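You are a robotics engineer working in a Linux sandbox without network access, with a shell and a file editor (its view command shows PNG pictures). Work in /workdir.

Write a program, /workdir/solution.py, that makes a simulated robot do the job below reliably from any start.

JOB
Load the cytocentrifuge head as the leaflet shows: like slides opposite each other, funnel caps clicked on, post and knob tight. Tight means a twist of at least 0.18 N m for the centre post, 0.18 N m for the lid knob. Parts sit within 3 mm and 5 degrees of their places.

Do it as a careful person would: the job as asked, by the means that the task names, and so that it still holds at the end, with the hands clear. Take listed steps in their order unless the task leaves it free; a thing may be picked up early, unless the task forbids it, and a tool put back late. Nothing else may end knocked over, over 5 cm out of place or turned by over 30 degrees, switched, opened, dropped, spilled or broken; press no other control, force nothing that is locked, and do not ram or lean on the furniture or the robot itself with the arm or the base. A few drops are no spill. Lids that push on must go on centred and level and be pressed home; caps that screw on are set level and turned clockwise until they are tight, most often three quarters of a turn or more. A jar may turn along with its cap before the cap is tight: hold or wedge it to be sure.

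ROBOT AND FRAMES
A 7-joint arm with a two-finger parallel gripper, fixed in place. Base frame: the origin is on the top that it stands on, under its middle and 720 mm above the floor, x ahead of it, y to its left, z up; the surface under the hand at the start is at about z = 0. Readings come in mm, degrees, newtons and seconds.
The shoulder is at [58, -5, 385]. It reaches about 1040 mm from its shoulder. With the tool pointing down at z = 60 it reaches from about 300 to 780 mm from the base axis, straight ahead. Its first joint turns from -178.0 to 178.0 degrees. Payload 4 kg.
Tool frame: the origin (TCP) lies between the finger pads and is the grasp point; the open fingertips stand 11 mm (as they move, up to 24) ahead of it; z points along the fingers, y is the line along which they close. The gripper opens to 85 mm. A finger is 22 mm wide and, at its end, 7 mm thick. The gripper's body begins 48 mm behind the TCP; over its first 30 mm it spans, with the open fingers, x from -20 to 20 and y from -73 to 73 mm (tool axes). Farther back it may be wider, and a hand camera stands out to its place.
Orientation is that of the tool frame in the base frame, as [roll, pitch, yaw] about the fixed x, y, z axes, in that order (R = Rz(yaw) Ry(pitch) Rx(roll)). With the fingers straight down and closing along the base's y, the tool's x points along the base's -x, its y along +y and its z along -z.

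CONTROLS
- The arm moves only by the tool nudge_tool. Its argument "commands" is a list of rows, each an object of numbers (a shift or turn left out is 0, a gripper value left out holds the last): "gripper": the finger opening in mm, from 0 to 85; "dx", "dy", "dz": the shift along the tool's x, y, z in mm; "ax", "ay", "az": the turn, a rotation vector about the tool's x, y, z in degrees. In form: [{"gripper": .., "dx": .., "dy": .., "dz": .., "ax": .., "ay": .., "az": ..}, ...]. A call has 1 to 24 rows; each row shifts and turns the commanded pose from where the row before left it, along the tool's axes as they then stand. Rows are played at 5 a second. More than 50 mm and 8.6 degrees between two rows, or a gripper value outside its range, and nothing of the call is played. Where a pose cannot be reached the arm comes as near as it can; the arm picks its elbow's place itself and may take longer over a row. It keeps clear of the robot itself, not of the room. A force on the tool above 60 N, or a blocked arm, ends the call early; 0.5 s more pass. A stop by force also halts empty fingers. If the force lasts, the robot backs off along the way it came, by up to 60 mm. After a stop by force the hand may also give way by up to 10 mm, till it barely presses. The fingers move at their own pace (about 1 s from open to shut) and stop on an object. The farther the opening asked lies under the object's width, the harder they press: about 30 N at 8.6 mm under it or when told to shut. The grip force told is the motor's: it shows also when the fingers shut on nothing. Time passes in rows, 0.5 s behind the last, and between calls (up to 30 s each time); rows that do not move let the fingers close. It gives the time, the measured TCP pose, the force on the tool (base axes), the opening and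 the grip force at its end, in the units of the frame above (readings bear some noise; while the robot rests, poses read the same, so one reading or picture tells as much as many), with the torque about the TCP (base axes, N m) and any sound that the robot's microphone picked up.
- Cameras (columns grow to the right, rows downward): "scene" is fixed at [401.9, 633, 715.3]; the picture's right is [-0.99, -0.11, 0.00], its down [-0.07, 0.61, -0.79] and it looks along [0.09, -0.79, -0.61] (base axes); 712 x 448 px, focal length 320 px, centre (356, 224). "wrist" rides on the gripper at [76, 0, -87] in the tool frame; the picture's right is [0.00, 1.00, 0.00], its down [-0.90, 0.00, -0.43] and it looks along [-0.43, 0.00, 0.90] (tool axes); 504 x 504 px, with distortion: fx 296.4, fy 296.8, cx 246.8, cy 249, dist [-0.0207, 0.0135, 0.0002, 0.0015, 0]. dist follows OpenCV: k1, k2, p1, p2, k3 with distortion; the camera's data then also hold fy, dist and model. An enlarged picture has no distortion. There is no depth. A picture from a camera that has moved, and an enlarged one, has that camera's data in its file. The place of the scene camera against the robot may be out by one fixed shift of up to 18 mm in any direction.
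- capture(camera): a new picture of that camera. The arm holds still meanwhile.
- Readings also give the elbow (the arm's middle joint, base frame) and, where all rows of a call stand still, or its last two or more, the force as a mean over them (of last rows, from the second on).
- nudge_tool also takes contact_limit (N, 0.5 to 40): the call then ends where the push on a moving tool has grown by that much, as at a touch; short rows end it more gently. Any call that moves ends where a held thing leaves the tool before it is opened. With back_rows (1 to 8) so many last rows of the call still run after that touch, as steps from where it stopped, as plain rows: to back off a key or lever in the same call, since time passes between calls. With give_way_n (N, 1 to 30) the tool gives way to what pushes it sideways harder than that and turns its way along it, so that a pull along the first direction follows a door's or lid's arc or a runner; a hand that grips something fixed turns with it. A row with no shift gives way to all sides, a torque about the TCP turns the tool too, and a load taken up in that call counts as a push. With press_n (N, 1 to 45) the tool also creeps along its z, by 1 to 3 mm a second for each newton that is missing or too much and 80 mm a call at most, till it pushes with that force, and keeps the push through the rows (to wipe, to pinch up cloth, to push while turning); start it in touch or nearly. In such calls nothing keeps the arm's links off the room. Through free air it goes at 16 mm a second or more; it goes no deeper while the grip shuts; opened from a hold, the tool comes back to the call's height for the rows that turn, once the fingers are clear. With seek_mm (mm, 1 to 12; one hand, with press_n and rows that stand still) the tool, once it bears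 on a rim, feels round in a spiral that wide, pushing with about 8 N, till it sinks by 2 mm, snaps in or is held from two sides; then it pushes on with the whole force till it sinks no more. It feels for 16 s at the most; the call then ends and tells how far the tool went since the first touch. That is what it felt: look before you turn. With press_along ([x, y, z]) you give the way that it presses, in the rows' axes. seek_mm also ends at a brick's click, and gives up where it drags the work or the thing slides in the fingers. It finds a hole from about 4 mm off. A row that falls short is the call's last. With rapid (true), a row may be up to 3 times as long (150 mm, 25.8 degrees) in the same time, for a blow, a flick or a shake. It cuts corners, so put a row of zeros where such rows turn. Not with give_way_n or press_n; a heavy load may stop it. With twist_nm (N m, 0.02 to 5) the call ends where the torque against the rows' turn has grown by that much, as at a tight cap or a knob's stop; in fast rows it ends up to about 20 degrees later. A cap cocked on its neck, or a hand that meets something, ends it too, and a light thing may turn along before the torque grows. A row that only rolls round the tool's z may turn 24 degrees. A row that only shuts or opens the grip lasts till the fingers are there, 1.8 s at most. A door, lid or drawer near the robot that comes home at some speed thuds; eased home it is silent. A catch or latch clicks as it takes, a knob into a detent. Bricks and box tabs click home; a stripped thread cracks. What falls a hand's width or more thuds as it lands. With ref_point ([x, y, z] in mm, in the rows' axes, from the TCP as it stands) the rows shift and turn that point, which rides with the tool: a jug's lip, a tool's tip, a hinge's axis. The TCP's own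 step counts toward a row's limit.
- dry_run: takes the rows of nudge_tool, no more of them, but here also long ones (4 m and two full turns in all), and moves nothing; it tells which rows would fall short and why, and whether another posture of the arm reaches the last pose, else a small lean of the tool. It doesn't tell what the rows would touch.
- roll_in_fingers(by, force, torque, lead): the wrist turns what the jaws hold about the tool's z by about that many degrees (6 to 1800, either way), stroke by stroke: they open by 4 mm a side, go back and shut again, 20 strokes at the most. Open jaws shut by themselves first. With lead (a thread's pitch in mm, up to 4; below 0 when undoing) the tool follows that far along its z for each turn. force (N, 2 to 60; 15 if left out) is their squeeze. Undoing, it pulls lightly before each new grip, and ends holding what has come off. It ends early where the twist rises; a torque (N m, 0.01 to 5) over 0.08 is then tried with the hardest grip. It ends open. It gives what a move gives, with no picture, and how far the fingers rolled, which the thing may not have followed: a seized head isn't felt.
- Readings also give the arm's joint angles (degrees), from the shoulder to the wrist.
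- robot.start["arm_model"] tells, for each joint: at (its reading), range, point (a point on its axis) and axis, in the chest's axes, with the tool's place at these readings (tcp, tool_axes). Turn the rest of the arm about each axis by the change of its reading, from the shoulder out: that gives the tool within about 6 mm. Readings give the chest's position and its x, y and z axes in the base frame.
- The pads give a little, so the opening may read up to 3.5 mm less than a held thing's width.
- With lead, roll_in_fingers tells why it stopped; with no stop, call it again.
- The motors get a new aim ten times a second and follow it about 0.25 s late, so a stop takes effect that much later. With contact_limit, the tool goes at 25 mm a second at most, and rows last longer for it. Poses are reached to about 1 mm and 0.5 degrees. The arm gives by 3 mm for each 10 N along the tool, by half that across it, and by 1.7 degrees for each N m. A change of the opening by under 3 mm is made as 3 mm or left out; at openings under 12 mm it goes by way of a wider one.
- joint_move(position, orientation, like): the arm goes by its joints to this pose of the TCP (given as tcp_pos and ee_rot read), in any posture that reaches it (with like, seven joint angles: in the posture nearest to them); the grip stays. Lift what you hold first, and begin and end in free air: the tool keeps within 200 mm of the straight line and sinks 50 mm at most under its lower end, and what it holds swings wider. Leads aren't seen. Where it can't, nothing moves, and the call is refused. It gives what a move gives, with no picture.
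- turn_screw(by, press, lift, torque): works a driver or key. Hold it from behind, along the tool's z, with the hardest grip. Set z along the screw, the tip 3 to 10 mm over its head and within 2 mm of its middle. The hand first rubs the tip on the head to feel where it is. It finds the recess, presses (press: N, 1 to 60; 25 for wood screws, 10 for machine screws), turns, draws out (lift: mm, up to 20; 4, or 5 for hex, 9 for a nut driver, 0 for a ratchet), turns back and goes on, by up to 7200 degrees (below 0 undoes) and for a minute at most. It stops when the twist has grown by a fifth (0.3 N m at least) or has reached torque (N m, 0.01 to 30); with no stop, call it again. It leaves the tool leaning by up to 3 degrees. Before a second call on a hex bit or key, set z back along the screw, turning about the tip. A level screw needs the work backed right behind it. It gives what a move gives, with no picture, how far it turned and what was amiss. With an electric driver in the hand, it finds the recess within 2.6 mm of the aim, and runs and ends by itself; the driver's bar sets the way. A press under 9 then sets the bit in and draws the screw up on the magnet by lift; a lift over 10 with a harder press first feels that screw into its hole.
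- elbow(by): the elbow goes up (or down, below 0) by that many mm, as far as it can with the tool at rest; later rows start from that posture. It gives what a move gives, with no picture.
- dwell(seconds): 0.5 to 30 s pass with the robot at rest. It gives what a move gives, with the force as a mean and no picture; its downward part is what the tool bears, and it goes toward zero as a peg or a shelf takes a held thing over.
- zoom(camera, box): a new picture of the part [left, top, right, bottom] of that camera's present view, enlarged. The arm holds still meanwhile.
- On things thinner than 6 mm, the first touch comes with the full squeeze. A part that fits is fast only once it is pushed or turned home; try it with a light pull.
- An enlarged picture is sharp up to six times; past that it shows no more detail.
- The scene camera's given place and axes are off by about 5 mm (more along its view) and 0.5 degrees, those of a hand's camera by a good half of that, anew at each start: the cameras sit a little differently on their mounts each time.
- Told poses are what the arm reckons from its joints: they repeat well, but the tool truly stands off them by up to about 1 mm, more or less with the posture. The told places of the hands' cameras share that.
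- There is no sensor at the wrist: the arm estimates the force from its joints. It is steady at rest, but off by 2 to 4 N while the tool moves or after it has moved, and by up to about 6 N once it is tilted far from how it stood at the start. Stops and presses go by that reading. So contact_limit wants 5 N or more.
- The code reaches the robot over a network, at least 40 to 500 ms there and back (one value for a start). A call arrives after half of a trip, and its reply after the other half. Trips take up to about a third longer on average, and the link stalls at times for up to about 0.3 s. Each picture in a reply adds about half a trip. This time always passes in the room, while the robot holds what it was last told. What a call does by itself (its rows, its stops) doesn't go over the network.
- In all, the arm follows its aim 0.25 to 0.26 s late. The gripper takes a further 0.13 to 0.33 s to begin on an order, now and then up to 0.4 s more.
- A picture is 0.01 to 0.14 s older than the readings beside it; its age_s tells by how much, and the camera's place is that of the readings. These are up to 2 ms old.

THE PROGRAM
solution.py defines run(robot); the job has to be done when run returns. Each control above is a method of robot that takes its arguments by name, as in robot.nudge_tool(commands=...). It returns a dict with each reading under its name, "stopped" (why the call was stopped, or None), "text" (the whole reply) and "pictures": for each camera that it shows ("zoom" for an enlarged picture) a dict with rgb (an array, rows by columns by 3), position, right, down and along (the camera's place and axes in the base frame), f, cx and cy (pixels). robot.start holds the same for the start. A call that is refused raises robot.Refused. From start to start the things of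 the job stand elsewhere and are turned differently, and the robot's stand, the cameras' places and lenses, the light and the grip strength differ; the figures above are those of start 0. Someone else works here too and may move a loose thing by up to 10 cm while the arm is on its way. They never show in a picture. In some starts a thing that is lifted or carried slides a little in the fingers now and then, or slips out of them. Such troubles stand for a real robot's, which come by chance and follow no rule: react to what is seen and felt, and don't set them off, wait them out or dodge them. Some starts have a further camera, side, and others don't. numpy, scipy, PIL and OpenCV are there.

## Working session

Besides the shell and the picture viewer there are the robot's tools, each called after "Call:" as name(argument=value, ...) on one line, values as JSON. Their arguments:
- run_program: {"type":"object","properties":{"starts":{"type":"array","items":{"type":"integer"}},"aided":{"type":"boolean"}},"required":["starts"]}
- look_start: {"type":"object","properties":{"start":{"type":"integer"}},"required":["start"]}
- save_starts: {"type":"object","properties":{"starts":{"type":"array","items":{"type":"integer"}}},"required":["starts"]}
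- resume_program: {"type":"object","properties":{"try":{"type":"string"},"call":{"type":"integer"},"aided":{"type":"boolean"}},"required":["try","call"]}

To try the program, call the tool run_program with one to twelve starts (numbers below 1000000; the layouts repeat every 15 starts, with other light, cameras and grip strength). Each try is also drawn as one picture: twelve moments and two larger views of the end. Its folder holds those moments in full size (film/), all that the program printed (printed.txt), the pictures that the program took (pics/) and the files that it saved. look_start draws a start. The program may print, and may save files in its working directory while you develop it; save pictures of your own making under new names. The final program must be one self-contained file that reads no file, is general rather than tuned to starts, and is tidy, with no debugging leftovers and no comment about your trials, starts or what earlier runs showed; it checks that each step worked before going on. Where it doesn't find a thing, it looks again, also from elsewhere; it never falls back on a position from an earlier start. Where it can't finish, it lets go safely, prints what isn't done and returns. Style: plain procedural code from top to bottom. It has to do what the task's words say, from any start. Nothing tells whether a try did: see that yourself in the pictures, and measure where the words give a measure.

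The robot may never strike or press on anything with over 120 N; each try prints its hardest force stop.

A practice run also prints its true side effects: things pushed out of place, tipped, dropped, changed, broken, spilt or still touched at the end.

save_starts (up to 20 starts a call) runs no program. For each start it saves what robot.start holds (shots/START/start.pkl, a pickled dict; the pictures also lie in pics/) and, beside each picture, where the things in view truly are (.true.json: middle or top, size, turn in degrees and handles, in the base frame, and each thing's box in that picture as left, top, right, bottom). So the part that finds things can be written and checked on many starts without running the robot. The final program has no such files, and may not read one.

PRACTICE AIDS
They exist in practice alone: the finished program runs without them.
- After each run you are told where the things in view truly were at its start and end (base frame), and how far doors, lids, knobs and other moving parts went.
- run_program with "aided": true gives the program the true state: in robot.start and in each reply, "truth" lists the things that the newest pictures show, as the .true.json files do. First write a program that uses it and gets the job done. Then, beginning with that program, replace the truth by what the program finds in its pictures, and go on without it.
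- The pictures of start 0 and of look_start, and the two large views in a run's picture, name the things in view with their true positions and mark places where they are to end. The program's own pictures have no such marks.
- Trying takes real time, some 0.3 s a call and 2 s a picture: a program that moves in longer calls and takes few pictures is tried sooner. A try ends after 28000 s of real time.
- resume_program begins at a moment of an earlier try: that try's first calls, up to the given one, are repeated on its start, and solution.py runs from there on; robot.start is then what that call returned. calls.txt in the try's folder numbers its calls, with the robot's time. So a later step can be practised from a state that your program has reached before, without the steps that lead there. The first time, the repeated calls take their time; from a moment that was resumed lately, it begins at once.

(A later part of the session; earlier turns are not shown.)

Call:
run_program(starts=[0,2,4])

```text
start 0: the program ran to its end; ended at 2666 s after 993 calls; force stops 0; side effects: none; picture: runs/033_start0/film.png
truly, at the start (base frame, mm): rotor bowl middle [550.0, -19.0, 26.0], turned 136.0 degrees; carrier plate middle [312.0, 75.0, 16.0], turned 135.0 degrees; slide clip middle [489.0, 166.0, 33.0], turned 135.0 degrees; cell slide middle [445.0, 123.0, 42.0], turned 135.0 degrees; sample funnel middle [899.0, -206.0, 37.0], turned 139.0 degrees; slide clip middle [440.0, 216.0, 33.0], turned 135.0 degrees; cell slide middle [347.0, 222.0, 42.0], turned 135.0 degrees; sample funnel middle [846.0, -160.0, 37.0], turned 139.0 degrees; slide clip middle [391.0, 266.0, 33.0], turned 135.0 degrees; cell slide middle [396.0, 172.0, 42.0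], turned 135.0 degrees; sample funnel middle [793.0, -114.0, 37.0], turned 139.0 degrees; slide clip middle [342.0, 315.0, 33.0], turned 135.0 degrees; cell slide middle [298.0, 272.0, 42.0], turned 135.0 degrees; sample funnel middle [740.0, -68.0, 37.0], turned 139.0 degrees; rotor lid middle [729.0, -302.0, 52.0], turned 139.0 degrees; funnel cap middle [677.0, -125.0, 10.0], turned 139.0 degrees
truly, at the end (base frame, mm): rotor bowl middle [550.0, -19.0, 26.0], turned 136.0 degrees; carrier plate middle [551.0, -19.0, 24.0], turned 137.0 degrees; slide clip middle [310.0, 75.0, 55.0], turned 122.0 degrees; cell slide middle [445.0, 123.0, 42.0], turned 135.0 degrees; sample funnel middle [899.0, -206.0, 37.0], turned 139.0 degrees; slide clip middle [440.0, 216.0, 33.0], turned 136.0 degrees; cell slide middle [347.0, 222.0, 42.0], turned 135.0 degrees; sample funnel middle [846.0, -160.0, 37.0], turned 139.0 degrees; slide clip middle [391.0, 266.0, 33.0], turned 135.0 degrees; cell slide middle [396.0, 172.0, 42.0], turned 135.0 degrees; sample funnel middle [793.0, -114.0, 37.0], turned 139.0 degrees; slide clip middle [480.0, 181.0, 20.0], turned 17.0 degrees; cell slide middle [297.0, 272.0, 42.0], turned 135.0 degrees; sample funnel middle [741.0, -68.0, 37.0], turned 138.0 degrees; rotor lid middle [729.0, -302.0, 52.0], turned 139.0 degrees; funnel cap middle [678.0, -125.0, 10.0], turned 139.0 degrees
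dropped funnel [602.  -4. 173.]
stood up funnel [731. -79.   4.]
dropped post [384.  51. 171.]
stood up post [312.  75.   4.]
back home post
dropped knob [262. 196. 170.]
the arm did not get to [320.  76. 102.]: fell short
the arm did not get to [319.  75. 102.]: fell short
the arm did not get to [319.  75. 102.]: fell short
the arm did not get to [320.  75. 102.]: fell short
the arm did not get to [319.  75. 102.]: fell short
the arm did not get to [320.  76. 102.]: fell short
the arm did not get to [320.  75. 102.]: fell short
FAILED knob the fallen knob could not be stood up
dropped clip [491.  73. 170.]
the fingers met something on their way to the clip
the fingers met something on their way to the clip
the fingers met something on their way to the clip
FAILED clip the fallen clip could not be stood up
dropped cap [ 572. -165.  170.]
FAILED cap the fallen cap cannot be picked up where it lies

start 2: the program ran to its end; ended at 1664 s after 488 calls; force stops 0; side effects: none; picture: runs/033_start2/film.png
truly, at the start (base frame, mm): rotor bowl middle [523.0, -42.0, 26.0], turned 135.0 degrees; carrier plate middle [312.0, 87.0, 16.0], turned 131.0 degrees; slide clip middle [495.0, 166.0, 33.0], turned 131.0 degrees; cell slide middle [448.0, 125.0, 42.0], turned 131.0 degrees; sample funnel middle [901.0, -230.0, 37.0], turned 132.0 degrees; slide clip middle [449.0, 219.0, 33.0], turned 131.0 degrees; cell slide middle [356.0, 231.0, 42.0], turned 131.0 degrees; sample funnel middle [854.0, -178.0, 37.0], turned 132.0 degrees; slide clip middle [403.0, 272.0, 33.0], turned 131.0 degrees; cell slide middle [402.0, 178.0, 42.0], turned 131.0 degrees; sample funnel middle [808.0, -126.0, 37.0], turned 132.0 degrees; slide clip middle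 [357.0, 325.0, 33.0], turned 131.0 degrees; cell slide middle [311.0, 284.0, 42.0], turned 131.0 degrees; sample funnel middle [761.0, -74.0, 37.0], turned 132.0 degrees; rotor lid middle [721.0, -305.0, 52.0], turned 132.0 degrees; funnel cap middle [691.0, -123.0, 10.0], turned 132.0 degrees
truly, at the end (base frame, mm): rotor bowl middle [523.0, -42.0, 26.0], turned 135.0 degrees; carrier plate middle [524.0, -42.0, 24.0], turned 135.0 degrees; slide clip middle [495.0, 166.0, 33.0], turned 131.0 degrees; cell slide middle [448.0, 125.0, 42.0], turned 131.0 degrees; sample funnel middle [901.0, -230.0, 37.0], turned 132.0 degrees; slide clip middle [449.0, 219.0, 33.0], turned 131.0 degrees; cell slide middle [356.0, 231.0, 42.0], turned 131.0 degrees; sample funnel middle [854.0, -178.0, 37.0], turned 132.0 degrees; slide clip middle [404.0, 272.0, 33.0], turned -49.0 degrees; cell slide middle [402.0, 178.0, 42.0], turned 131.0 degrees; sample funnel middle [808.0, -126.0, 37.0], turned 132.0 degrees; slide clip middle [358.0, 325.0, 33.0], turned 131.0 degrees; cell slide middle [311.0, 284.0, 42.0], turned 131.0 degrees; sample funnel middle [760.0, -74.0, 37.0], turned 132.0 degrees; rotor lid middle [721.0, -305.0, 52.0], turned 132.0 degrees; funnel cap middle [691.0, -123.0, 10.0], turned 132.0 degrees
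the plate has slipped out of the fingers
dropped clip [532. -20. 168.]
the fingers met something on their way to the clip
stood up clip [311.  88.   4.]
back home clip
dropped cap [ 561. -154.  170.]
stood up cap [309.  93.   4.]
back home cap
dropped funnel [581. -60. 173.]
stood up funnel [749. -83.   4.]
dropped post [297.  94. 171.]
stood up post [277. 102.   4.]
back home post
dropped knob [487. -16. 170.]
stood up knob [312.  87.   4.]
back home knob

start 4: the program ran to its end; ended at 3882 s after 1178 calls; force stops 0; side effects: none; picture: runs/033_start4/film.png
truly, at the start (base frame, mm): rotor bowl middle [450.0, -27.0, 26.0], turned 40.0 degrees; carrier plate middle [580.0, 177.0, 16.0], turned 45.0 degrees; slide clip middle [672.0, 0.0, 33.0], turned 45.0 degrees; cell slide middle [628.0, 44.0, 42.0], turned 45.0 degrees; sample funnel middle [288.0, -411.0, 37.0], turned 44.0 degrees; slide clip middle [721.0, 49.0, 33.0], turned 45.0 degrees; cell slide middle [727.0, 143.0, 42.0], turned 45.0 degrees; sample funnel middle [338.0, -362.0, 37.0], turned 44.0 degrees; slide clip middle [771.0, 99.0, 33.0], turned 45.0 degrees; cell slide middle [677.0, 93.0, 42.0], turned 45.0 degrees; sample funnel middle [388.0, -313.0, 37.0], turned 44.0 degrees; slide clip middle [820.0, 148.0, 33.0], turned 45.0 degrees; cell slide middle [776.0, 192.0, 42.0], turned 45.0 degrees; sample funnel middle [438.0, -264.0, 37.0], turned 44.0 degrees; rotor lid middle [205.0, -234.0, 52.0], turned 44.0 degrees; funnel cap middle [386.0, -197.0, 10.0], turned 44.0 degrees
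truly, at the end (base frame, mm): rotor bowl middle [450.0, -27.0, 26.0], turned 40.0 degrees; carrier plate middle [450.0, -27.0, 24.0], turned 40.0 degrees; slide clip middle [672.0, 0.0, 33.0], turned -135.0 degrees; cell slide middle [628.0, 44.0, 42.0], turned 45.0 degrees; sample funnel middle [264.0, -416.0, 37.0], turned 41.0 degrees; slide clip middle [721.0, 49.0, 33.0], turned 45.0 degrees; cell slide middle [727.0, 143.0, 42.0], turned 45.0 degrees; sample funnel middle [317.0, -370.0, 37.0], turned 41.0 degrees; slide clip middle [771.0, 99.0, 33.0], turned 45.0 degrees; cell slide middle [677.0, 93.0, 42.0], turned 45.0 degrees; sample funnel middle [370.0, -324.0, 37.0], turned 41.0 degrees; slide clip middle [820.0, 148.0, 33.0], turned 45.0 degrees; cell slide middle [776.0, 192.0, 42.0], turned 45.0 degrees; sample funnel middle [423.0, -278.0, 37.0], turned 41.0 degrees; rotor lid middle [192.0, -234.0, 52.0], turned 41.0 degrees; funnel cap middle [375.0, -208.0, 10.0], turned 41.0 degrees
dropped clip [561. -34. 171.]
the fingers did not close on the clip
the fingers met something on their way to the clip
stood up clip [580. 179.   4.]
back home clip
dropped post [624. 267. 171.]
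stood up post [629. 273.   4.]
back home post
dropped cap [324. -65. 170.]
the arm did not get to [570. 195. 101.]: stopped in row 5: the arm was blocked (hand on something outside); the commanded pose is now the measured one
the arm did not get to [570. 195. 101.]: stopped in row 6: the arm was blocked (hand on something outside); the commanded pose is now the measured one
the arm did not get to [570. 195. 101.]: stopped in row 5: the arm was blocked (hand on something outside); the commanded pose is now the measured one
FAILED cap the fallen cap could not be stood up
FAILED funnel the funnel is not where it was
dropped knob [656. 186. 170.]
stood up knob [660. 190.   4.]
back home knob
```

```bash
cd /workdir; grep -E "LIES|REGRASP|PRINT|LOWERED" runs/033_start0/log.txt | cut -c1-170
```

```text
60   LOWERED plate [ 0.  -0.2 -0.3] [-0.1  0.3  0.1]
71 PRINT dropped funnel [602.  -4. 173.]
85 LIES 17 funnel [694.   5.  10.] True [693.   3.  11.] tilt81 up[0.87 0.46 0.16] low-0.3 0.96
85 REGRASP funnel w 55 op 61 flaw -51 lean 15/15 -> [312.  75.  18.] tilt81 up[0.87 0.46 0.16] low7.0
101 LIES 18 funnel [312.  77.  14.] True [313.  76.  15.] tilt81 up[0.88 0.46 0.16] low3.6 0.93
101 REGRASP funnel w 21 op 30.0 flaw -1 lean 21/60 -> [740. -68.  37.] tilt0 up[0. 0. 1.] low4.0
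112   LOWERED funnel [-2.4 -0.8  0.4] [-0.1  0.4 -0. ]
124 LIES 22 funnel [740. -68.  37.] True [740. -68.  37.] tilt0 up[-0.    0.01  1.  ] low4.4 0.89
124 PRINT stood up funnel [731. -79.   4.]
134 PRINT dropped post [384.  51. 171.]
154 LIES 24 post [333.  11.  10.] True [336.   8.  16.] tilt91 up[ 0.    1.   -0.02] low3.1 0.92
154 REGRASP post w 25.5 op 34.5 flaw -18 lean 1/0 -> [312.  75.  21.] tilt90 up[0. 1. 0.] low7.0
174 LIES 25 post [312.  76.  16.] True [312.  76.  16.] tilt91 up[-0.    1.   -0.02] low3.7 0.91
174 REGRASP post w 25.5 op 34.5 flaw -13 lean 31/60 -> [312.  75.  60.] tilt0 up[0. 0. 1.] low7.0
194 LIES 26 post [312.  75.  56.] True [312.  75.  57.] tilt0 up[-0.  0.  1.] low4.0 0.92
194 PRINT stood up post [312.  75.   4.]
208   LOWERED post [0.1 0.1 0.2] [-0.2 -0.1 -0.1]
210 PRINT back home post
218 PRINT dropped knob [262. 196. 170.]
243 LIES 30 knob [246. 268.  20.] True [245. 267.  19.] tilt168 up[-0.15 -0.15 -0.98] low4.7 0.87
243 REGRASP knob w 34 op 43.0 flaw -18 lean 18/60 -> [312.  75.  24.] tilt90 up[0. 1. 0.] low7.0
264 LIES 31 knob [312.  77.  22.] True [305.  74.  21.] tilt86 up[-0.01  1.    0.07] low3.6 0.80
264 REGRASP knob w 34 op 43.0 flaw -18 lean 56/30 -> [312.  75.  18.] tilt0 up[0. 0. 1.] low7.0
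286 PRINT the arm did not get to [320.  76. 102.]: fell short
321 LIES 32 knob [305.  74.  21.] True [304.  74.  21.] tilt86 up[0.   1.   0.06] low3.6 0.77
321 REGRASP knob w 34 op 43.0 flaw -18 lean 56/30 -> [312.  75.  18.] tilt0 up[0. 0. 1.] low7.0
343 PRINT the arm did not get to [319.  75. 102.]: fell short
378 LIES 33 knob [304.  72.  20.] True [304.  72.  20.] tilt86 up[0.   1.   0.06] low3.4 0.78
378 REGRASP knob w 34 op 43.0 flaw -18 lean 56/30 -> [312.  75.  18.] tilt0 up[0. 0. 1.] low7.0
400 PRINT the arm did not get to [319.  75. 102.]: fell short
431 LIES 34 knob [305.  72.  20.] True [305.  72.  21.] tilt86 up[-0.01  1.    0.06] low3.6 0.76
431 REGRASP knob w 34 op 43.0 flaw -18 lean 56/30 -> [312.  75.  18.] tilt0 up[0. 0. 1.] low7.0
453 PRINT the arm did not get to [320.  75. 102.]: fell short
484 LIES 35 knob [306.  72.  21.] True [305.  72.  21.] tilt86 up[-0.01  1.    0.06] low3.6 0.80
484 REGRASP knob w 34 op 43.0 flaw -18 lean 56/30 -> [312.  75.  18.] tilt0 up[0. 0. 1.] low7.0
506 PRINT the arm did not get to [319.  75. 102.]: fell short
537 LIES 36 knob [306.  71.  21.] True [305.  72.  21.] tilt86 up[-0.01  1.    0.06] low3.9 0.81
537 REGRASP knob w 34 op 43.0 flaw -18 lean 56/30 -> [312.  75.  18.] tilt0 up[0. 0. 1.] low7.0
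559 PRINT the arm did not get to [320.  76. 102.]: fell short
590 LIES 37 knob [306.  71.  21.] True [306.  71.  21.] tilt86 up[-0.01  1.    0.06] low3.6 0.71
590 REGRASP knob w 34 op 43.0 flaw -18 lean 56/30 -> [312.  75.  18.] tilt0 up[0. 0. 1.] low7.0
612 PRINT the arm did not get to [320.  75. 102.]: fell short
643 LIES 38 knob [306.  70.  20.] True [306.  70.  21.] tilt86 up[0.   1.   0.06] low3.8 0.78
643 REGRASP knob w 34 op 43.0 flaw -18 lean 41/45 -> [312.  75.  18.] tilt0 up[0. 0. 1.] low7.0
671 LIES 39 knob [313.  75.  17.] True [313.  75.  16.] tilt1 up[ 0.   -0.01  1.  ] low4.7 0.87
671 PRINT FAILED knob the fallen knob could not be stood up
680 PRINT dropped clip [491.  73. 170.]
703 LIES 42 clip [521. 148.  10.] False  0.00
716 LIES 43 clip [510. 180.  20.] True [509. 180.  19.] tilt95 up[ 0.01  1.   -0.09] low8.7 0.81
716 REGRASP clip w 34 op 43.0 flaw -12 lean 35/60 -> [312.  75.  36.] tilt0 up[0. 0. 1.] low7.0
724 PRINT the fingers met something on their way to the clip
737 LIES 44 clip [509. 180.  19.] True [524. 172.  18.] tilt95 up[ 0.03  1.   -0.09] low7.8 0.84
737 REGRASP clip w 34 op 43.0 flaw -12 lean 35/60 -> [312.  75.  36.] tilt0 up[0. 0. 1.] low7.0
745 PRINT the fingers met something on their way to the clip
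758 LIES 45 clip [524. 172.  18.] True [530. 169.  18.] tilt95 up[ 0.01  1.   -0.09] low7.6 0.91
758 REGRASP clip w 34 op 43.0 flaw -13 lean 35/60 -> [312.  75.  36.] tilt0 up[0. 0. 1.] low7.0
766 PRINT the fingers met something on their way to the clip
779 LIES 46 clip [530. 169.  18.] True [530. 168.  18.] tilt95 up[ 0.01  1.   -0.09] low7.6 0.88
779 REGRASP clip w 34 op 43.0 flaw -12 lean 35/60 -> [312.  75.  36.] tilt0 up[0. 0. 1.] low7.0
802 LIES 47 clip [312.  76.  56.] True [310.  75.  55.] tilt0 up[ 0. -0.  1.] low26.1 0.89
802 REGRASP clip w 34 op 43.0 flaw -18 lean 0/0 -> [312.  75.  36.] tilt0 up[0. 0. 1.] low7.0
821 LIES 48 clip [312.  74.  55.] True [312.  75.  55.] tilt0 up[-0. -0.  1.] low26.5 0.85
821 REGRASP clip w 34 op 43.0 flaw -18 lean 0/0 -> [312.  75.  36.] tilt0 up[0. 0. 1.] low7.0
839 LIES 49 clip [312.  75.  55.] True [312.  76.  55.] tilt0 up[-0.  0.  1.] low26.2 0.73
839 REGRASP clip w 34 op 43.0 flaw -18 lean 0/0 -> [312.  75.  36.] tilt0 up[0. 0. 1.] low7.0
857 LIES 50 clip [313.  75.  55.] True [313.  75.  55.] tilt0 up[-0. -0.  1.] low26.4 0.93
857 REGRASP clip w 34 op 43.0 flaw -18 lean 0/0 -> [312.  75.  36.] tilt0 up[0. 0. 1.] low7.0
875 LIES 51 clip [312.  75.  55.] True [312.  76.  55.] tilt0 up[-0. -0.  1.] low26.4 0.94
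875 REGRASP clip w 34 op 43.0 flaw -18 lean 0/0 -> [312.  75.  36.] tilt0 up[0. 0. 1.] low7.0
893 LIES 52 clip [312.  76.  55.] True [312.  77.  56.] tilt0 up[0. 0. 1.] low26.6 0.75
893 PRINT FAILED clip the fallen clip could not be stood up
903 PRINT dropped cap [ 572. -165.  170.]
925 LIES 54 cap [ 549. -180.   10.] True [ 548. -179.    6.] tilt180 up[-0. -0. -1.] low0.2 0.94
925 REGRASP cap w 28 op 37.0 flaw -1 lean 45/45 -> [312.  75.  21.] tilt90 up[ 0. -1.  0.] low7.0
958 LIES 55 cap [313.  77.  88.] False  0.30
993 LIES 56 cap [420. 100.  10.] True [424. 107.  18.] tilt90 up[-0.  1. -0.] low4.2 0.68
993 PRINT FAILED cap the fallen cap cannot be picked up where it lies
```

```bash
cd /workdir && grep -E "LIES|REGRASP|PRINT|LOWERED" runs/033_start4/log.txt | cut -c1-150 | awk '/False/{n++; if(n>2) next} !/False/{if(n>2)print "   ... "n" misses"; n=0} {print}'
```

```text
72   LOWERED plate [ 0.2 -0.  -0.5] [ 0.1  0.  -0.1]
83 PRINT dropped clip [561. -34. 171.]
97 LIES 32 clip [664.  -4.  10.] False  0.00
104 LIES 33 clip [619. -25.  10.] False  0.00
   ... 10 misses
189 LIES 42 clip [ 462. -272.   10.] True [ 460. -266.    1.] tilt90 up[-0.02  1.    0.  ] low-7.9 0.65
189 REGRASP clip w 58 op 64 flaw -55 lean 20/20 -> [580. 177.  15.] tilt90 up[-0.02  1.    0.  ] low7.0
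194 PRINT the fingers did not close on the clip
201 LIES 43 clip [ 460. -266.    1.] False  0.40
215 LIES 44 clip [ 451. -282.   10.] False  0.36
   ... 26 misses
450 LIES 69 clip [ 265. -448.   10.] True [ 264. -439.    1.] tilt91 up[-0.03  1.   -0.01] low-7.4 0.63
450 REGRASP clip w 34 op 43.0 flaw -1 lean 31/60 -> [580. 177.  36.] tilt0 up[0. 0. 1.] low7.0
454 PRINT the fingers met something on their way to the clip
461 LIES 70 clip [ 264. -439.    1.] False  0.61
475 LIES 71 clip [ 266. -447.   10.] False  0.61
   ... 37 misses
828 LIES 107 clip [678.  59.  20.] True [680.  61.  21.] tilt90 up[ 1.  0. -0.] low3.7 0.84
828 REGRASP clip w 58 op 64 flaw -54 lean 0/0 -> [580. 177.  24.] tilt90 up[ 1.  0. -0.] low7.0
845 LIES 108 clip [580. 177.  21.] True [580. 178.  21.] tilt90 up[1. 0. 0.] low3.9 0.83
845 REGRASP clip w 16 op 25.0 flaw -18 lean 0/0 -> [580. 177.  24.] tilt90 up[1. 0. 0.] low7.0
862 LIES 109 clip [580. 178.  21.] True [580. 179.  21.] tilt90 up[1. 0. 0.] low3.5 0.90
862 REGRASP clip w 16 op 25.0 flaw -13 lean 30/60 -> [580. 177.  36.] tilt0 up[0. 0. 1.] low7.0
878 LIES 110 clip [580. 178.  33.] True [580. 179.  33.] tilt0 up[ 0. -0.  1.] low4.1 0.93
878 PRINT stood up clip [580. 179.   4.]
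891   LOWERED clip [-0.1  0.1 -0.4] [-0.  -0.2 -0.2]
893 PRINT back home clip
901 PRINT dropped post [624. 267. 171.]
915 LIES 115 post [629. 272.  50.] True [629. 273.  56.] tilt0 up[ 0. -0.  1.] low3.6 0.90
915 PRINT stood up post [629. 273.   4.]
925   LOWERED post [-0.2 -0.5 -0.3] [-0.3  0.4  0. ]
927 PRINT back home post
935 PRINT dropped cap [324. -65. 170.]
949 LIES 119 cap [337. -42.  10.] True [338. -43.   6.] tilt180 up[ 0.  0. -1.] low-0.2 0.78
949 REGRASP cap w 27 op 33 flaw -51 lean 0/0 -> [580. 177.  13.] tilt180 up[ 0.  0. -1.] low7.0
965 LIES 120 cap [580. 178.  10.] True [580. 178.   9.] tilt180 up[ 0.01  0.   -1.  ] low3.5 0.90
965 REGRASP cap w 28 op 37.0 flaw -1 lean 45/45 -> [580. 177.  21.] tilt90 up[0. 1. 0.] low7.0
982 LIES 121 cap [580. 177.  18.] True [579. 177.  18.] tilt90 up[ 0.    1.   -0.01] low4.1 0.79
982 REGRASP cap w 28 op 37.0 flaw -18 lean 15/45 -> [580. 177.  19.] tilt30 up[0.   0.5  0.87] low7.0
999 LIES 122 cap [580. 176.  17.] True [575. 175.  10.] tilt179 up[ 0.01  0.   -1.  ] low3.6 0.88
999 REGRASP cap w 28 op 37.0 flaw -6 lean 29/60 -> [580. 177.  21.] tilt90 up[ 0. -1.  0.] low7.0
1011 PRINT the arm did not get to [570. 195. 101.]: stopped in row 5: the arm was blocked (hand on something outside); the commanded pose is now the m
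1024 LIES 123 cap [576. 175.   9.] True [575. 176.  10.] tilt179 up[ 0.02 -0.   -1.  ] low3.6 0.89
1024 REGRASP cap w 28 op 37.0 flaw -6 lean 29/60 -> [580. 177.  21.] tilt90 up[ 0. -1.  0.] low7.0
1036 PRINT the arm did not get to [570. 195. 101.]: stopped in row 6: the arm was blocked (hand on something outside); the commanded pose is now the m
1049 LIES 124 cap [575. 175.  10.] True [575. 176.  10.] tilt179 up[ 0.01 -0.   -1.  ] low3.8 0.90
1049 REGRASP cap w 28 op 37.0 flaw -6 lean 29/60 -> [580. 177.  21.] tilt90 up[ 0. -1.  0.] low7.0
1061 PRINT the arm did not get to [570. 195. 101.]: stopped in row 5: the arm was blocked (hand on something outside); the commanded pose is now the m
1074 LIES 125 cap [575. 175.  10.] True [575. 176.  11.] tilt5 up[ 0.07 -0.06  1.  ] low4.3 0.83
1074 REGRASP cap w 28 op 37.0 flaw -12 lean 5/0 -> [580. 177.  13.] tilt0 up[0. 0. 1.] low7.0
1090 LIES 126 cap [580. 178.  12.] True [580. 178.   9.] tilt180 up[ 0.    0.01 -1.  ] low3.6 0.93
1090 REGRASP cap w 28 op 37.0 flaw -1 lean 45/45 -> [580. 177.  21.] tilt90 up[0. 1. 0.] low7.0
1107 LIES 127 cap [580. 178.  18.] True [578. 179.  18.] tilt90 up[-0.  1.  0.] low4.1 0.78
1107 REGRASP cap w 28 op 37.0 flaw -18 lean 15/45 -> [580. 177.  19.] tilt30 up[0.   0.5  0.87] low7.0
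1129 LIES 128 cap [580. 177.  17.] True [576. 176.  10.] tilt1 up[ 0.01 -0.02  1.  ] low3.9 0.88
1129 PRINT FAILED cap the fallen cap could not be stood up
1131 PRINT FAILED funnel the funnel is not where it was
1139 PRINT dropped knob [656. 186. 170.]
1162 LIES 133 knob [662. 191.  20.] True [660. 190.  15.] tilt0 up[-0.01  0.    1.  ] low3.6 0.95
1162 PRINT stood up knob [660. 190.   4.]
1176   LOWERED knob [0.3 0.6 0.5] [ 0.1 -0.1  0. ]
1178 PRINT back home knob
```

```bash
cd /workdir && sed -n '/^100[5-9] n/p;/^101[0-3] [ne]/p' runs/033_start4/log.txt | cut -c1-230; echo; sed -n '/^2[67][0-9] [ne]/p' runs/033_start0/log.txt | cut -c1-200 | tail -14
python3 - <<'E'
import cv2,numpy as np
ims=[cv2.resize(cv2.imread('runs/033_start4/f%03d.jpg'%n),(900,300),interpolation=cv2.INTER_AREA) for n in (42,121,125)]
cv2.imwrite('v/a.png',np.vstack(ims))
E
```

```text
1005 nudge_tool 7  t3322/3123 [570.1 195.1 166.9] F [-0.9 -0.6 -4.3] Tz 0.38 op 26.4 40.8 J [ 83  93  86  80 -34  64 -80] stopped in row 5: the arm was blocked (hand on something outside); the commanded pose is now the measured on
1007 nudge_tool 7  t3327/3128 [582.8 206.3 157.3] F [ 1.4  1.7 -5.6] Tz -0.07 op 26.4 40.7 J [  64   68   30   78   33   61 -131] stopped in row 6: the arm was blocked (hand on something outside); the commanded pose is now the mea
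1009 nudge_tool 8  t3330/3131 [571.8 195.7 167. ] F [ 0.6 -0.4 -4.1] Tz 0.21 op 26.4 41.2 J [  57   65   16   79   45   69 -137] stopped in row 6: the arm was blocked; the commanded pose is now the measured one
1010 elbow 0 {'by': 200} t3331/3132 [571.9 196.1 166.9] F [ 0.2 -0.7 -3.6] Tz 0.28 op 26.4 40.8 J [  52   64    7   78   53   73 -141] 
1011 nudge_tool 7  t3333/3133 [581.7 205.2 164.8] F [ 2.   0.7 -4.6] Tz -0.08 op 26.4 40.8 J [  52   64    7   77   53   72 -143] stopped in row 5: the arm was blocked (hand on something outside); the commanded pose is now the mea
1012 nudge_tool 24  t3338/3138 [584.1 178.1 128.5] F [-0.7 -2.8 -0.4] Tz -0.02 op 26.4 40.8 J [ 10  79 -37  32  31 104 -12] 
1013 nudge_tool 3  t3339/3140 [584.5 178.8  98.9] F [ 0.6 -0.6  0.3] Tz 0.23 op 26.4 40.7 J [ 10  81 -39  32  34 102 -13] 

266 nudge_tool 13  t712/636 [302.5  92.8 190.2] F [-0.1  0.4  0.5] Tz 0.22 op 43.2 0.1 J [ -19   97 -127  136 -113 -118  175] 
267 elbow 0 {'by': 200} t712/637 [302.6  92.7 190.3] F [-0.2  0.4  0.6] Tz 0.20 op 43.2 0.1 J [ -19   97 -127  136 -113 -118  175] 
268 nudge_tool 24  t718/640 [315.5  61.4 190.5] F [-0.5  0.4  1.3] Tz 0.25 op 43.2 0.1 J [  -9   58  -85  141 -107  -87   12] 
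269 nudge_tool 24  t723/643 [328.9  28.4 190.1] F [-0.5 -0.5  0.8] Tz 0.13 op 43.2 0.0 J [ -39   64  -51   97 -164  -81  -48] 
270 nudge_tool 10  t726/644 [332.1  21.7  59.4] F [-0.6 -0.9  0.1] Tz -0.11 op 43.2 0.0 J [ -62   87  -54  102 -152  -61  -65] 
271 nudge_tool 5 {'contact_limit': 12} t729/646 [310.8  62.4  29.3] F [ 0.  -1.6  1.1] Tz 0.14 op 43.2 0.0 J [ -60   91  -51  106 -149  -52  -67] 
272 nudge_tool 3  t731/648 [310.9  62.3  29.4] F [ 0.1 -1.5  1.5] Tz 0.16 op 34.0 30.0 J [ -60   91  -51  106 -149  -52  -67] 
273 nudge_tool 7  t733/649 [311.2  62.2  63.7] F [-0.3 -0.5  0.4] Tz -0.03 op 34.0 29.6 J [ -60   87  -54  109 -150  -54  -70] 
274 nudge_tool 24  t738/655 [317.5  72.4 196.1] F [-0.9 -0.9  0.1] Tz 0.23 op 34.0 30.0 J [   9   21  -11  130 -170  -36 -176] 
275 nudge_tool 13  t739/656 [318.3  71.9 196.4] F [-0.9 -0.3  0. ] Tz 0.04 op 34.0 29.7 J [  13   23   -6  126 -174  -41 -176] 
276 nudge_tool 24  t745/661 [318.2  71.9 196.3] F [0.1 0.1 1.1] Tz 0.20 op 34.0 29.7 J [ -26   21  -48  142 -137  -20  -35] 
277 nudge_tool 24  t750/666 [318.1  71.5 196.7] F [-1.1 -0.7  1.3] Tz 0.19 op 34.0 30.1 J [ -26   72  -90  117 -124  -93  120] 
278 nudge_tool 24  t754/670 [317.3  72.2 195.9] F [0.4 0.  0.2] Tz 0.22 op 34.0 29.2 J [  -3   82 -108  142 -112 -118  175] 
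279 nudge_tool 24  t754/671 [316.3  71.8 195.8] F [ 0.2 -0.7  0.1] Tz 0.10 op 34.0 29.6 J [  -3   82 -108  143 -112 -117  176] 
```

View /workdir/v/a.png

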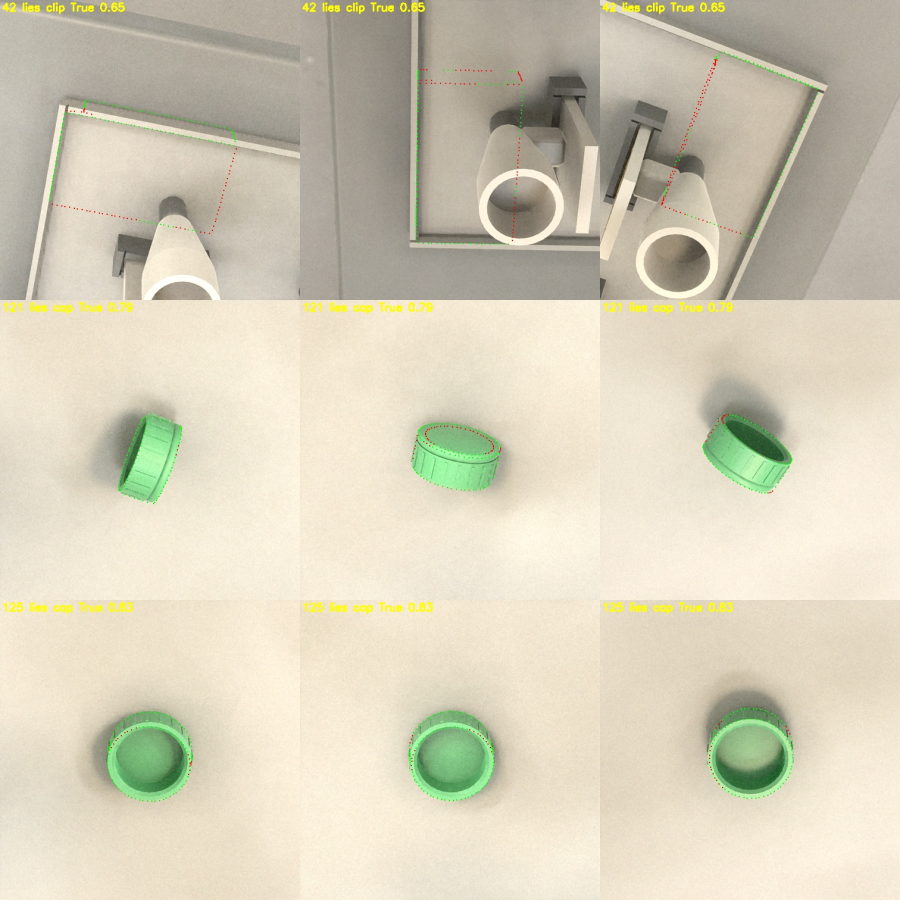

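View /workdir/runs/033_start4/film.png

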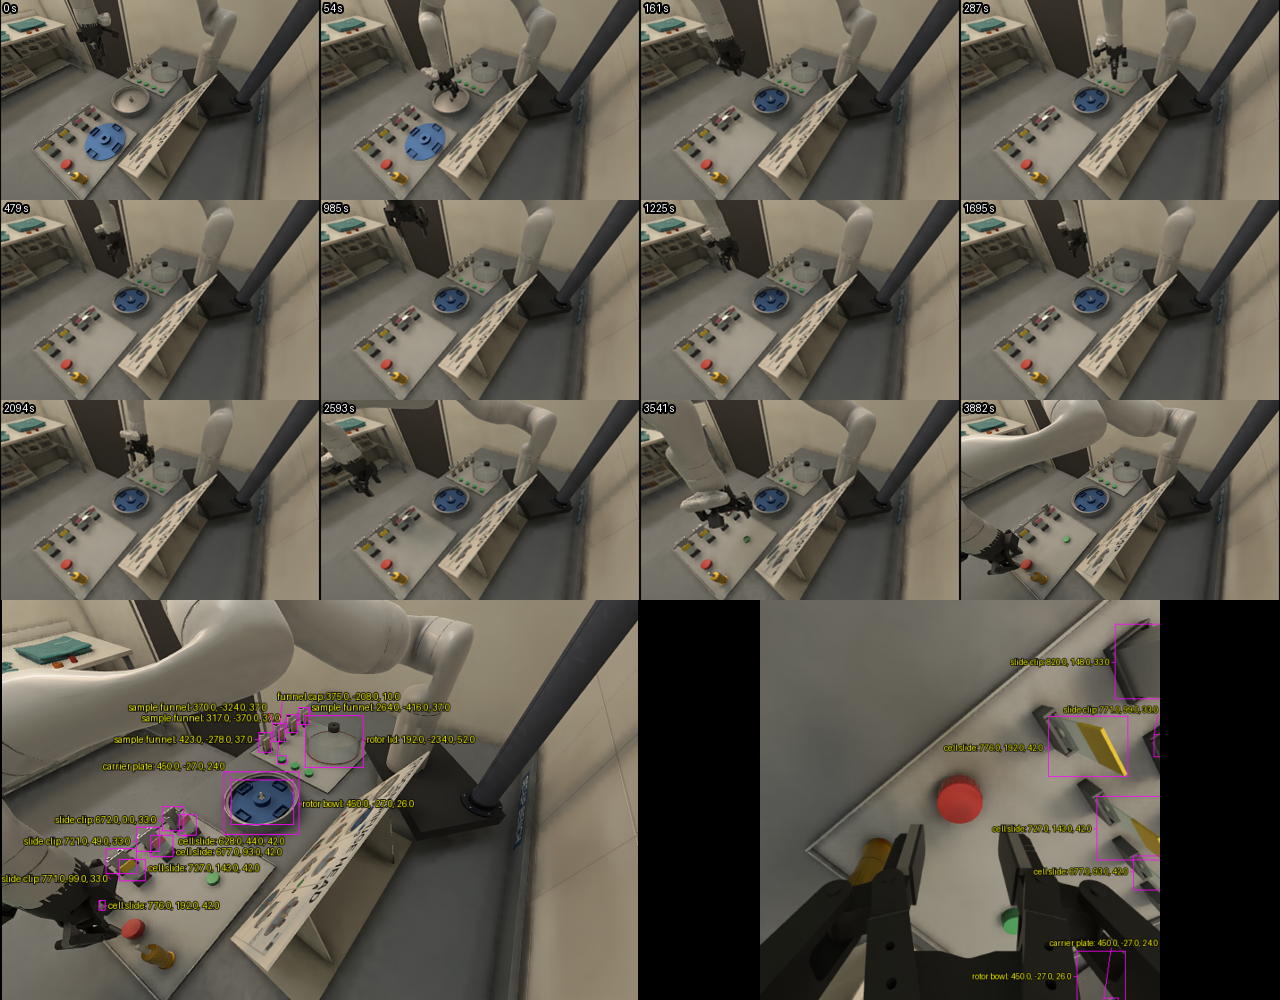

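```bash
cd /workdir && sed -n '/^7[12][0-9] [ne]/p' runs/033_start0/log.txt | cut -c1-260 | tail -12 | head -8; sed -n '/^74[0-5] [ne]/p;/^76[2-6] [ne]/p;/^78[2-7] [ne]/p' runs/033_start0/log.txt | cut -c1-200 | grep -B1 contact;  grep -E "LIES|REGRASP|PRINT" runs/033_start2/log.txt | cut -c1-150
python3 - <<'E'
import cv2,numpy as np
ims=[cv2.resize(cv2.imread('runs/033_start0/f%03d.jpg'%n),(1050,350),interpolation=cv2.INTER_AREA) for n in (43,45)]
cv2.imwrite('v/a.png',np.vstack(ims))
E
```

```text
717 elbow 0 {'by': 200} t1848/1603 [498.4 197.8 176.1] F [-0.2  2.   0.3] Tz -0.02 op 84.9 0.0 J [  12   41  -19   97 -162  -46  -98] 
718 nudge_tool 24  t1854/1605 [520.4 204.2 189.5] F [0.4 1.2 0.2] Tz 0.34 op 43.2 0.0 J [ -24   64  -72   94 -130  -57   48] 
719 nudge_tool 23  t1858/1608 [535.3 210.3 190. ] F [-1.1  2.   2.1] Tz 0.56 op 43.2 0.1 J [  14   78  -64   41 -121 -117  175] 
720 nudge_tool 24  t1864/1610 [535.4 210.6 189.9] F [ 1.3  3.4 -0.3] Tz 0.13 op 43.2 0.1 J [  -1   36  -22  122 -156    8    6] 
721 nudge_tool 24  t1869/1613 [535.9 210.2 114.7] F [-1.6  0.5  2.5] Tz 0.28 op 43.2 0.1 J [  30   74    0   42 -169  -98 -163] 
722 nudge_tool 3  t1870/1614 [535.1 210.   76.8] F [-1.   1.2  2.9] Tz 0.37 op 43.2 0.1 J [  29   77   -4   41 -166  -96 -165] 
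723 nudge_tool 5 {'contact_limit': 12} t1873/1617 [523.  194.6  49.5] F [-1.3  1.   4.5] Tz 0.41 op 43.2 0.6 J [  28   77   -5   48 -165  -89 -165] stopped in row 3: the force on the tool changed by as much as was asked; the commanded pose now lies on the ro
724 nudge_tool 3  t1874/1618 [536.6 211.1  77.2] F [-0.5  0.9  2.6] Tz 0.36 op 43.2 0.1 J [  28   77   -5   41 -165  -96 -165] 
743 nudge_tool 2  t1948/1670 [549.5 203.2  76.6] F [-1.2  0.9  2. ] Tz 0.30 op 43.2 0.1 J [  28   78   -5   38 -164  -97 -159] 
744 nudge_tool 5 {'contact_limit': 12} t1950/1673 [537.3 188.2  46.9] F [-0.7  1.7  4.7] Tz 0.39 op 43.2 0.0 J [  27   78   -5   46 -163  -89 -161] stopped in row 3: the force on the tool changed by a
--
764 nudge_tool 3  t2026/1728 [552.7 195.6  76.2] F [-1.4  0.2  2.9] Tz 0.47 op 42.8 0.0 J [  28   78   -3   38 -165  -97 -161] 
765 nudge_tool 5 {'contact_limit': 12} t2029/1731 [536.3 176.   41.5] F [0.4 1.4 4.4] Tz 0.49 op 42.8 0.0 J [  26   78   -4   47 -164  -88 -162] stopped in row 4: the force on the tool changed by as m
--
785 nudge_tool 2  t2104/1786 [555.3 200.7  76.8] F [-1.3  1.   2.8] Tz 0.27 op 43.7 0.0 J [  28   79   -6   38 -162  -97 -160] 
786 nudge_tool 5 {'contact_limit': 12} t2108/1788 [535.7 175.8  31.1] F [-1.2  0.4  2.3] Tz 0.30 op 43.7 0.0 J [  26   78   -6   48 -161  -87 -162] 
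62 PRINT the plate has slipped out of the fingers
76 LIES 20 plate [310.  88.  10.] True [312.  87.  16.] tilt0 up[ 0. -0.  1.] low3.7 0.91
99 PRINT dropped clip [532. -20. 168.]
113 LIES 27 clip [583.  17.  30.] False  0.00
120 LIES 28 clip [454.  31.  10.] False  0.00
127 LIES 29 clip [608.  13.  10.] False  0.00
141 LIES 30 clip [277. -99.  30.] False  0.00
148 LIES 31 clip [319. -36.  10.] False  0.00
158 LIES 32 clip [ 305. -106.   10.] False  0.00
175 LIES 33 clip [455. 145.  20.] True [455. 143.  21.] tilt90 up[-1.  0.  0.] low3.6 0.85
175 REGRASP clip w 54 op 60 flaw -54 lean 10/10 -> [312.  87.  24.] tilt90 up[-1.  0.  0.] low7.0
191 LIES 34 clip [313.  87.  21.] True [313.  87.  21.] tilt90 up[-1.  0.  0.] low3.5 0.82
191 REGRASP clip w 16 op 25.0 flaw -13 lean 45/45 -> [312.  87.  36.] tilt0 up[0. 0. 1.] low7.0
194 PRINT the fingers met something on their way to the clip
202 LIES 35 clip [313.  87.  21.] True [313.  87.  20.] tilt90 up[-1.  0. -0.] low2.9 0.80
202 REGRASP clip w 16 op 25.0 flaw -13 lean 45/45 -> [312.  87.  36.] tilt0 up[0. 0. 1.] low7.0
219 LIES 36 clip [312.  88.  34.] True [311.  88.  33.] tilt0 up[ 0. -0.  1.] low4.1 0.90
219 PRINT stood up clip [311.  88.   4.]
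231 PRINT back home clip
239 PRINT dropped cap [ 561. -154.  170.]
253 LIES 41 cap [ 633. -208.   10.] True [ 632. -210.   10.] tilt179 up[ 0.01  0.01 -1.  ] low3.8 0.86
253 REGRASP cap w 28 op 37.0 flaw -1 lean 44/45 -> [312.  87.  21.] tilt90 up[ 0. -1.  0.] low7.0
269 LIES 42 cap [312.  87.  18.] True [313.  87.  18.] tilt90 up[ 0.  1. -0.] low4.1 0.79
269 REGRASP cap w 28 op 37.0 flaw -13 lean 0/60 -> [312.  87.  19.] tilt30 up[0.   0.5  0.87] low7.0
287 LIES 43 cap [312.  88.  16.] True [309.  93.  10.] tilt1 up[-0.01  0.01  1.  ] low3.9 0.95
287 PRINT stood up cap [309.  93.   4.]
302 PRINT back home cap
310 PRINT dropped funnel [581. -60. 173.]
324 LIES 50 funnel [695. -55.  10.] False  0.00
331 LIES 51 funnel [590.   4.  30.] True [590.   1.  40.] tilt84 up[-0.96  0.25  0.11] low26.8 0.94
331 REGRASP funnel w 67 op 73 flaw -47 lean 10/10 -> [312.  87.  20.] tilt84 up[-0.96  0.25  0.11] low7.0
347 LIES 52 funnel [313.  87.  16.] True [312.  88.  15.] tilt89 up[-0.99  0.15  0.01] low3.8 0.89
347 REGRASP funnel w 51.5 op 60.5 flaw -18 lean 39/32 -> [312.  87.  27.] tilt90 up[-0.47 -0.88  0.  ] low7.0
365 LIES 53 funnel [313.  87.  24.] True [313.  78.  20.] tilt90 up[-0. -1.  0.] low3.8 0.92
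365 REGRASP funnel w 51.5 op 60.5 flaw -18 lean 45/35 -> [312.  87.  23.] tilt90 up[ 0.98 -0.17  0.  ] low7.0
383 LIES 54 funnel [313.  88.  21.] True [319.  91.  14.] tilt81 up[0.87 0.46 0.16] low3.2 0.93
383 REGRASP funnel w 21 op 30.0 flaw -1 lean 22/60 -> [760. -74.  37.] tilt0 up[0. 0. 1.] low4.0
404 LIES 58 funnel [760. -75.  37.] True [760. -74.  37.] tilt0 up[0.   0.01 1.  ] low3.6 0.92
404 PRINT stood up funnel [749. -83.   4.]
412 PRINT dropped post [297.  94. 171.]
426 LIES 60 post [278. 103.  50.] True [277. 102.  57.] tilt0 up[ 0. -0.  1.] low3.9 0.87
426 PRINT stood up post [277. 102.   4.]
438 PRINT back home post
446 PRINT dropped knob [487. -16. 170.]
460 LIES 64 knob [486. -21.  30.] True [485. -23.  29.] tilt0 up[ 0. -0.  1.] low17.7 0.85
460 REGRASP knob w 34 op 43.0 flaw -18 lean 0/0 -> [312.  87.  18.] tilt0 up[0. 0. 1.] low7.0
476 LIES 65 knob [313.  87.  12.] True [312.  87.  15.] tilt0 up[0.01 0.   1.  ] low3.7 0.92
476 PRINT stood up knob [312.  87.   4.]
488 PRINT back home knob
```

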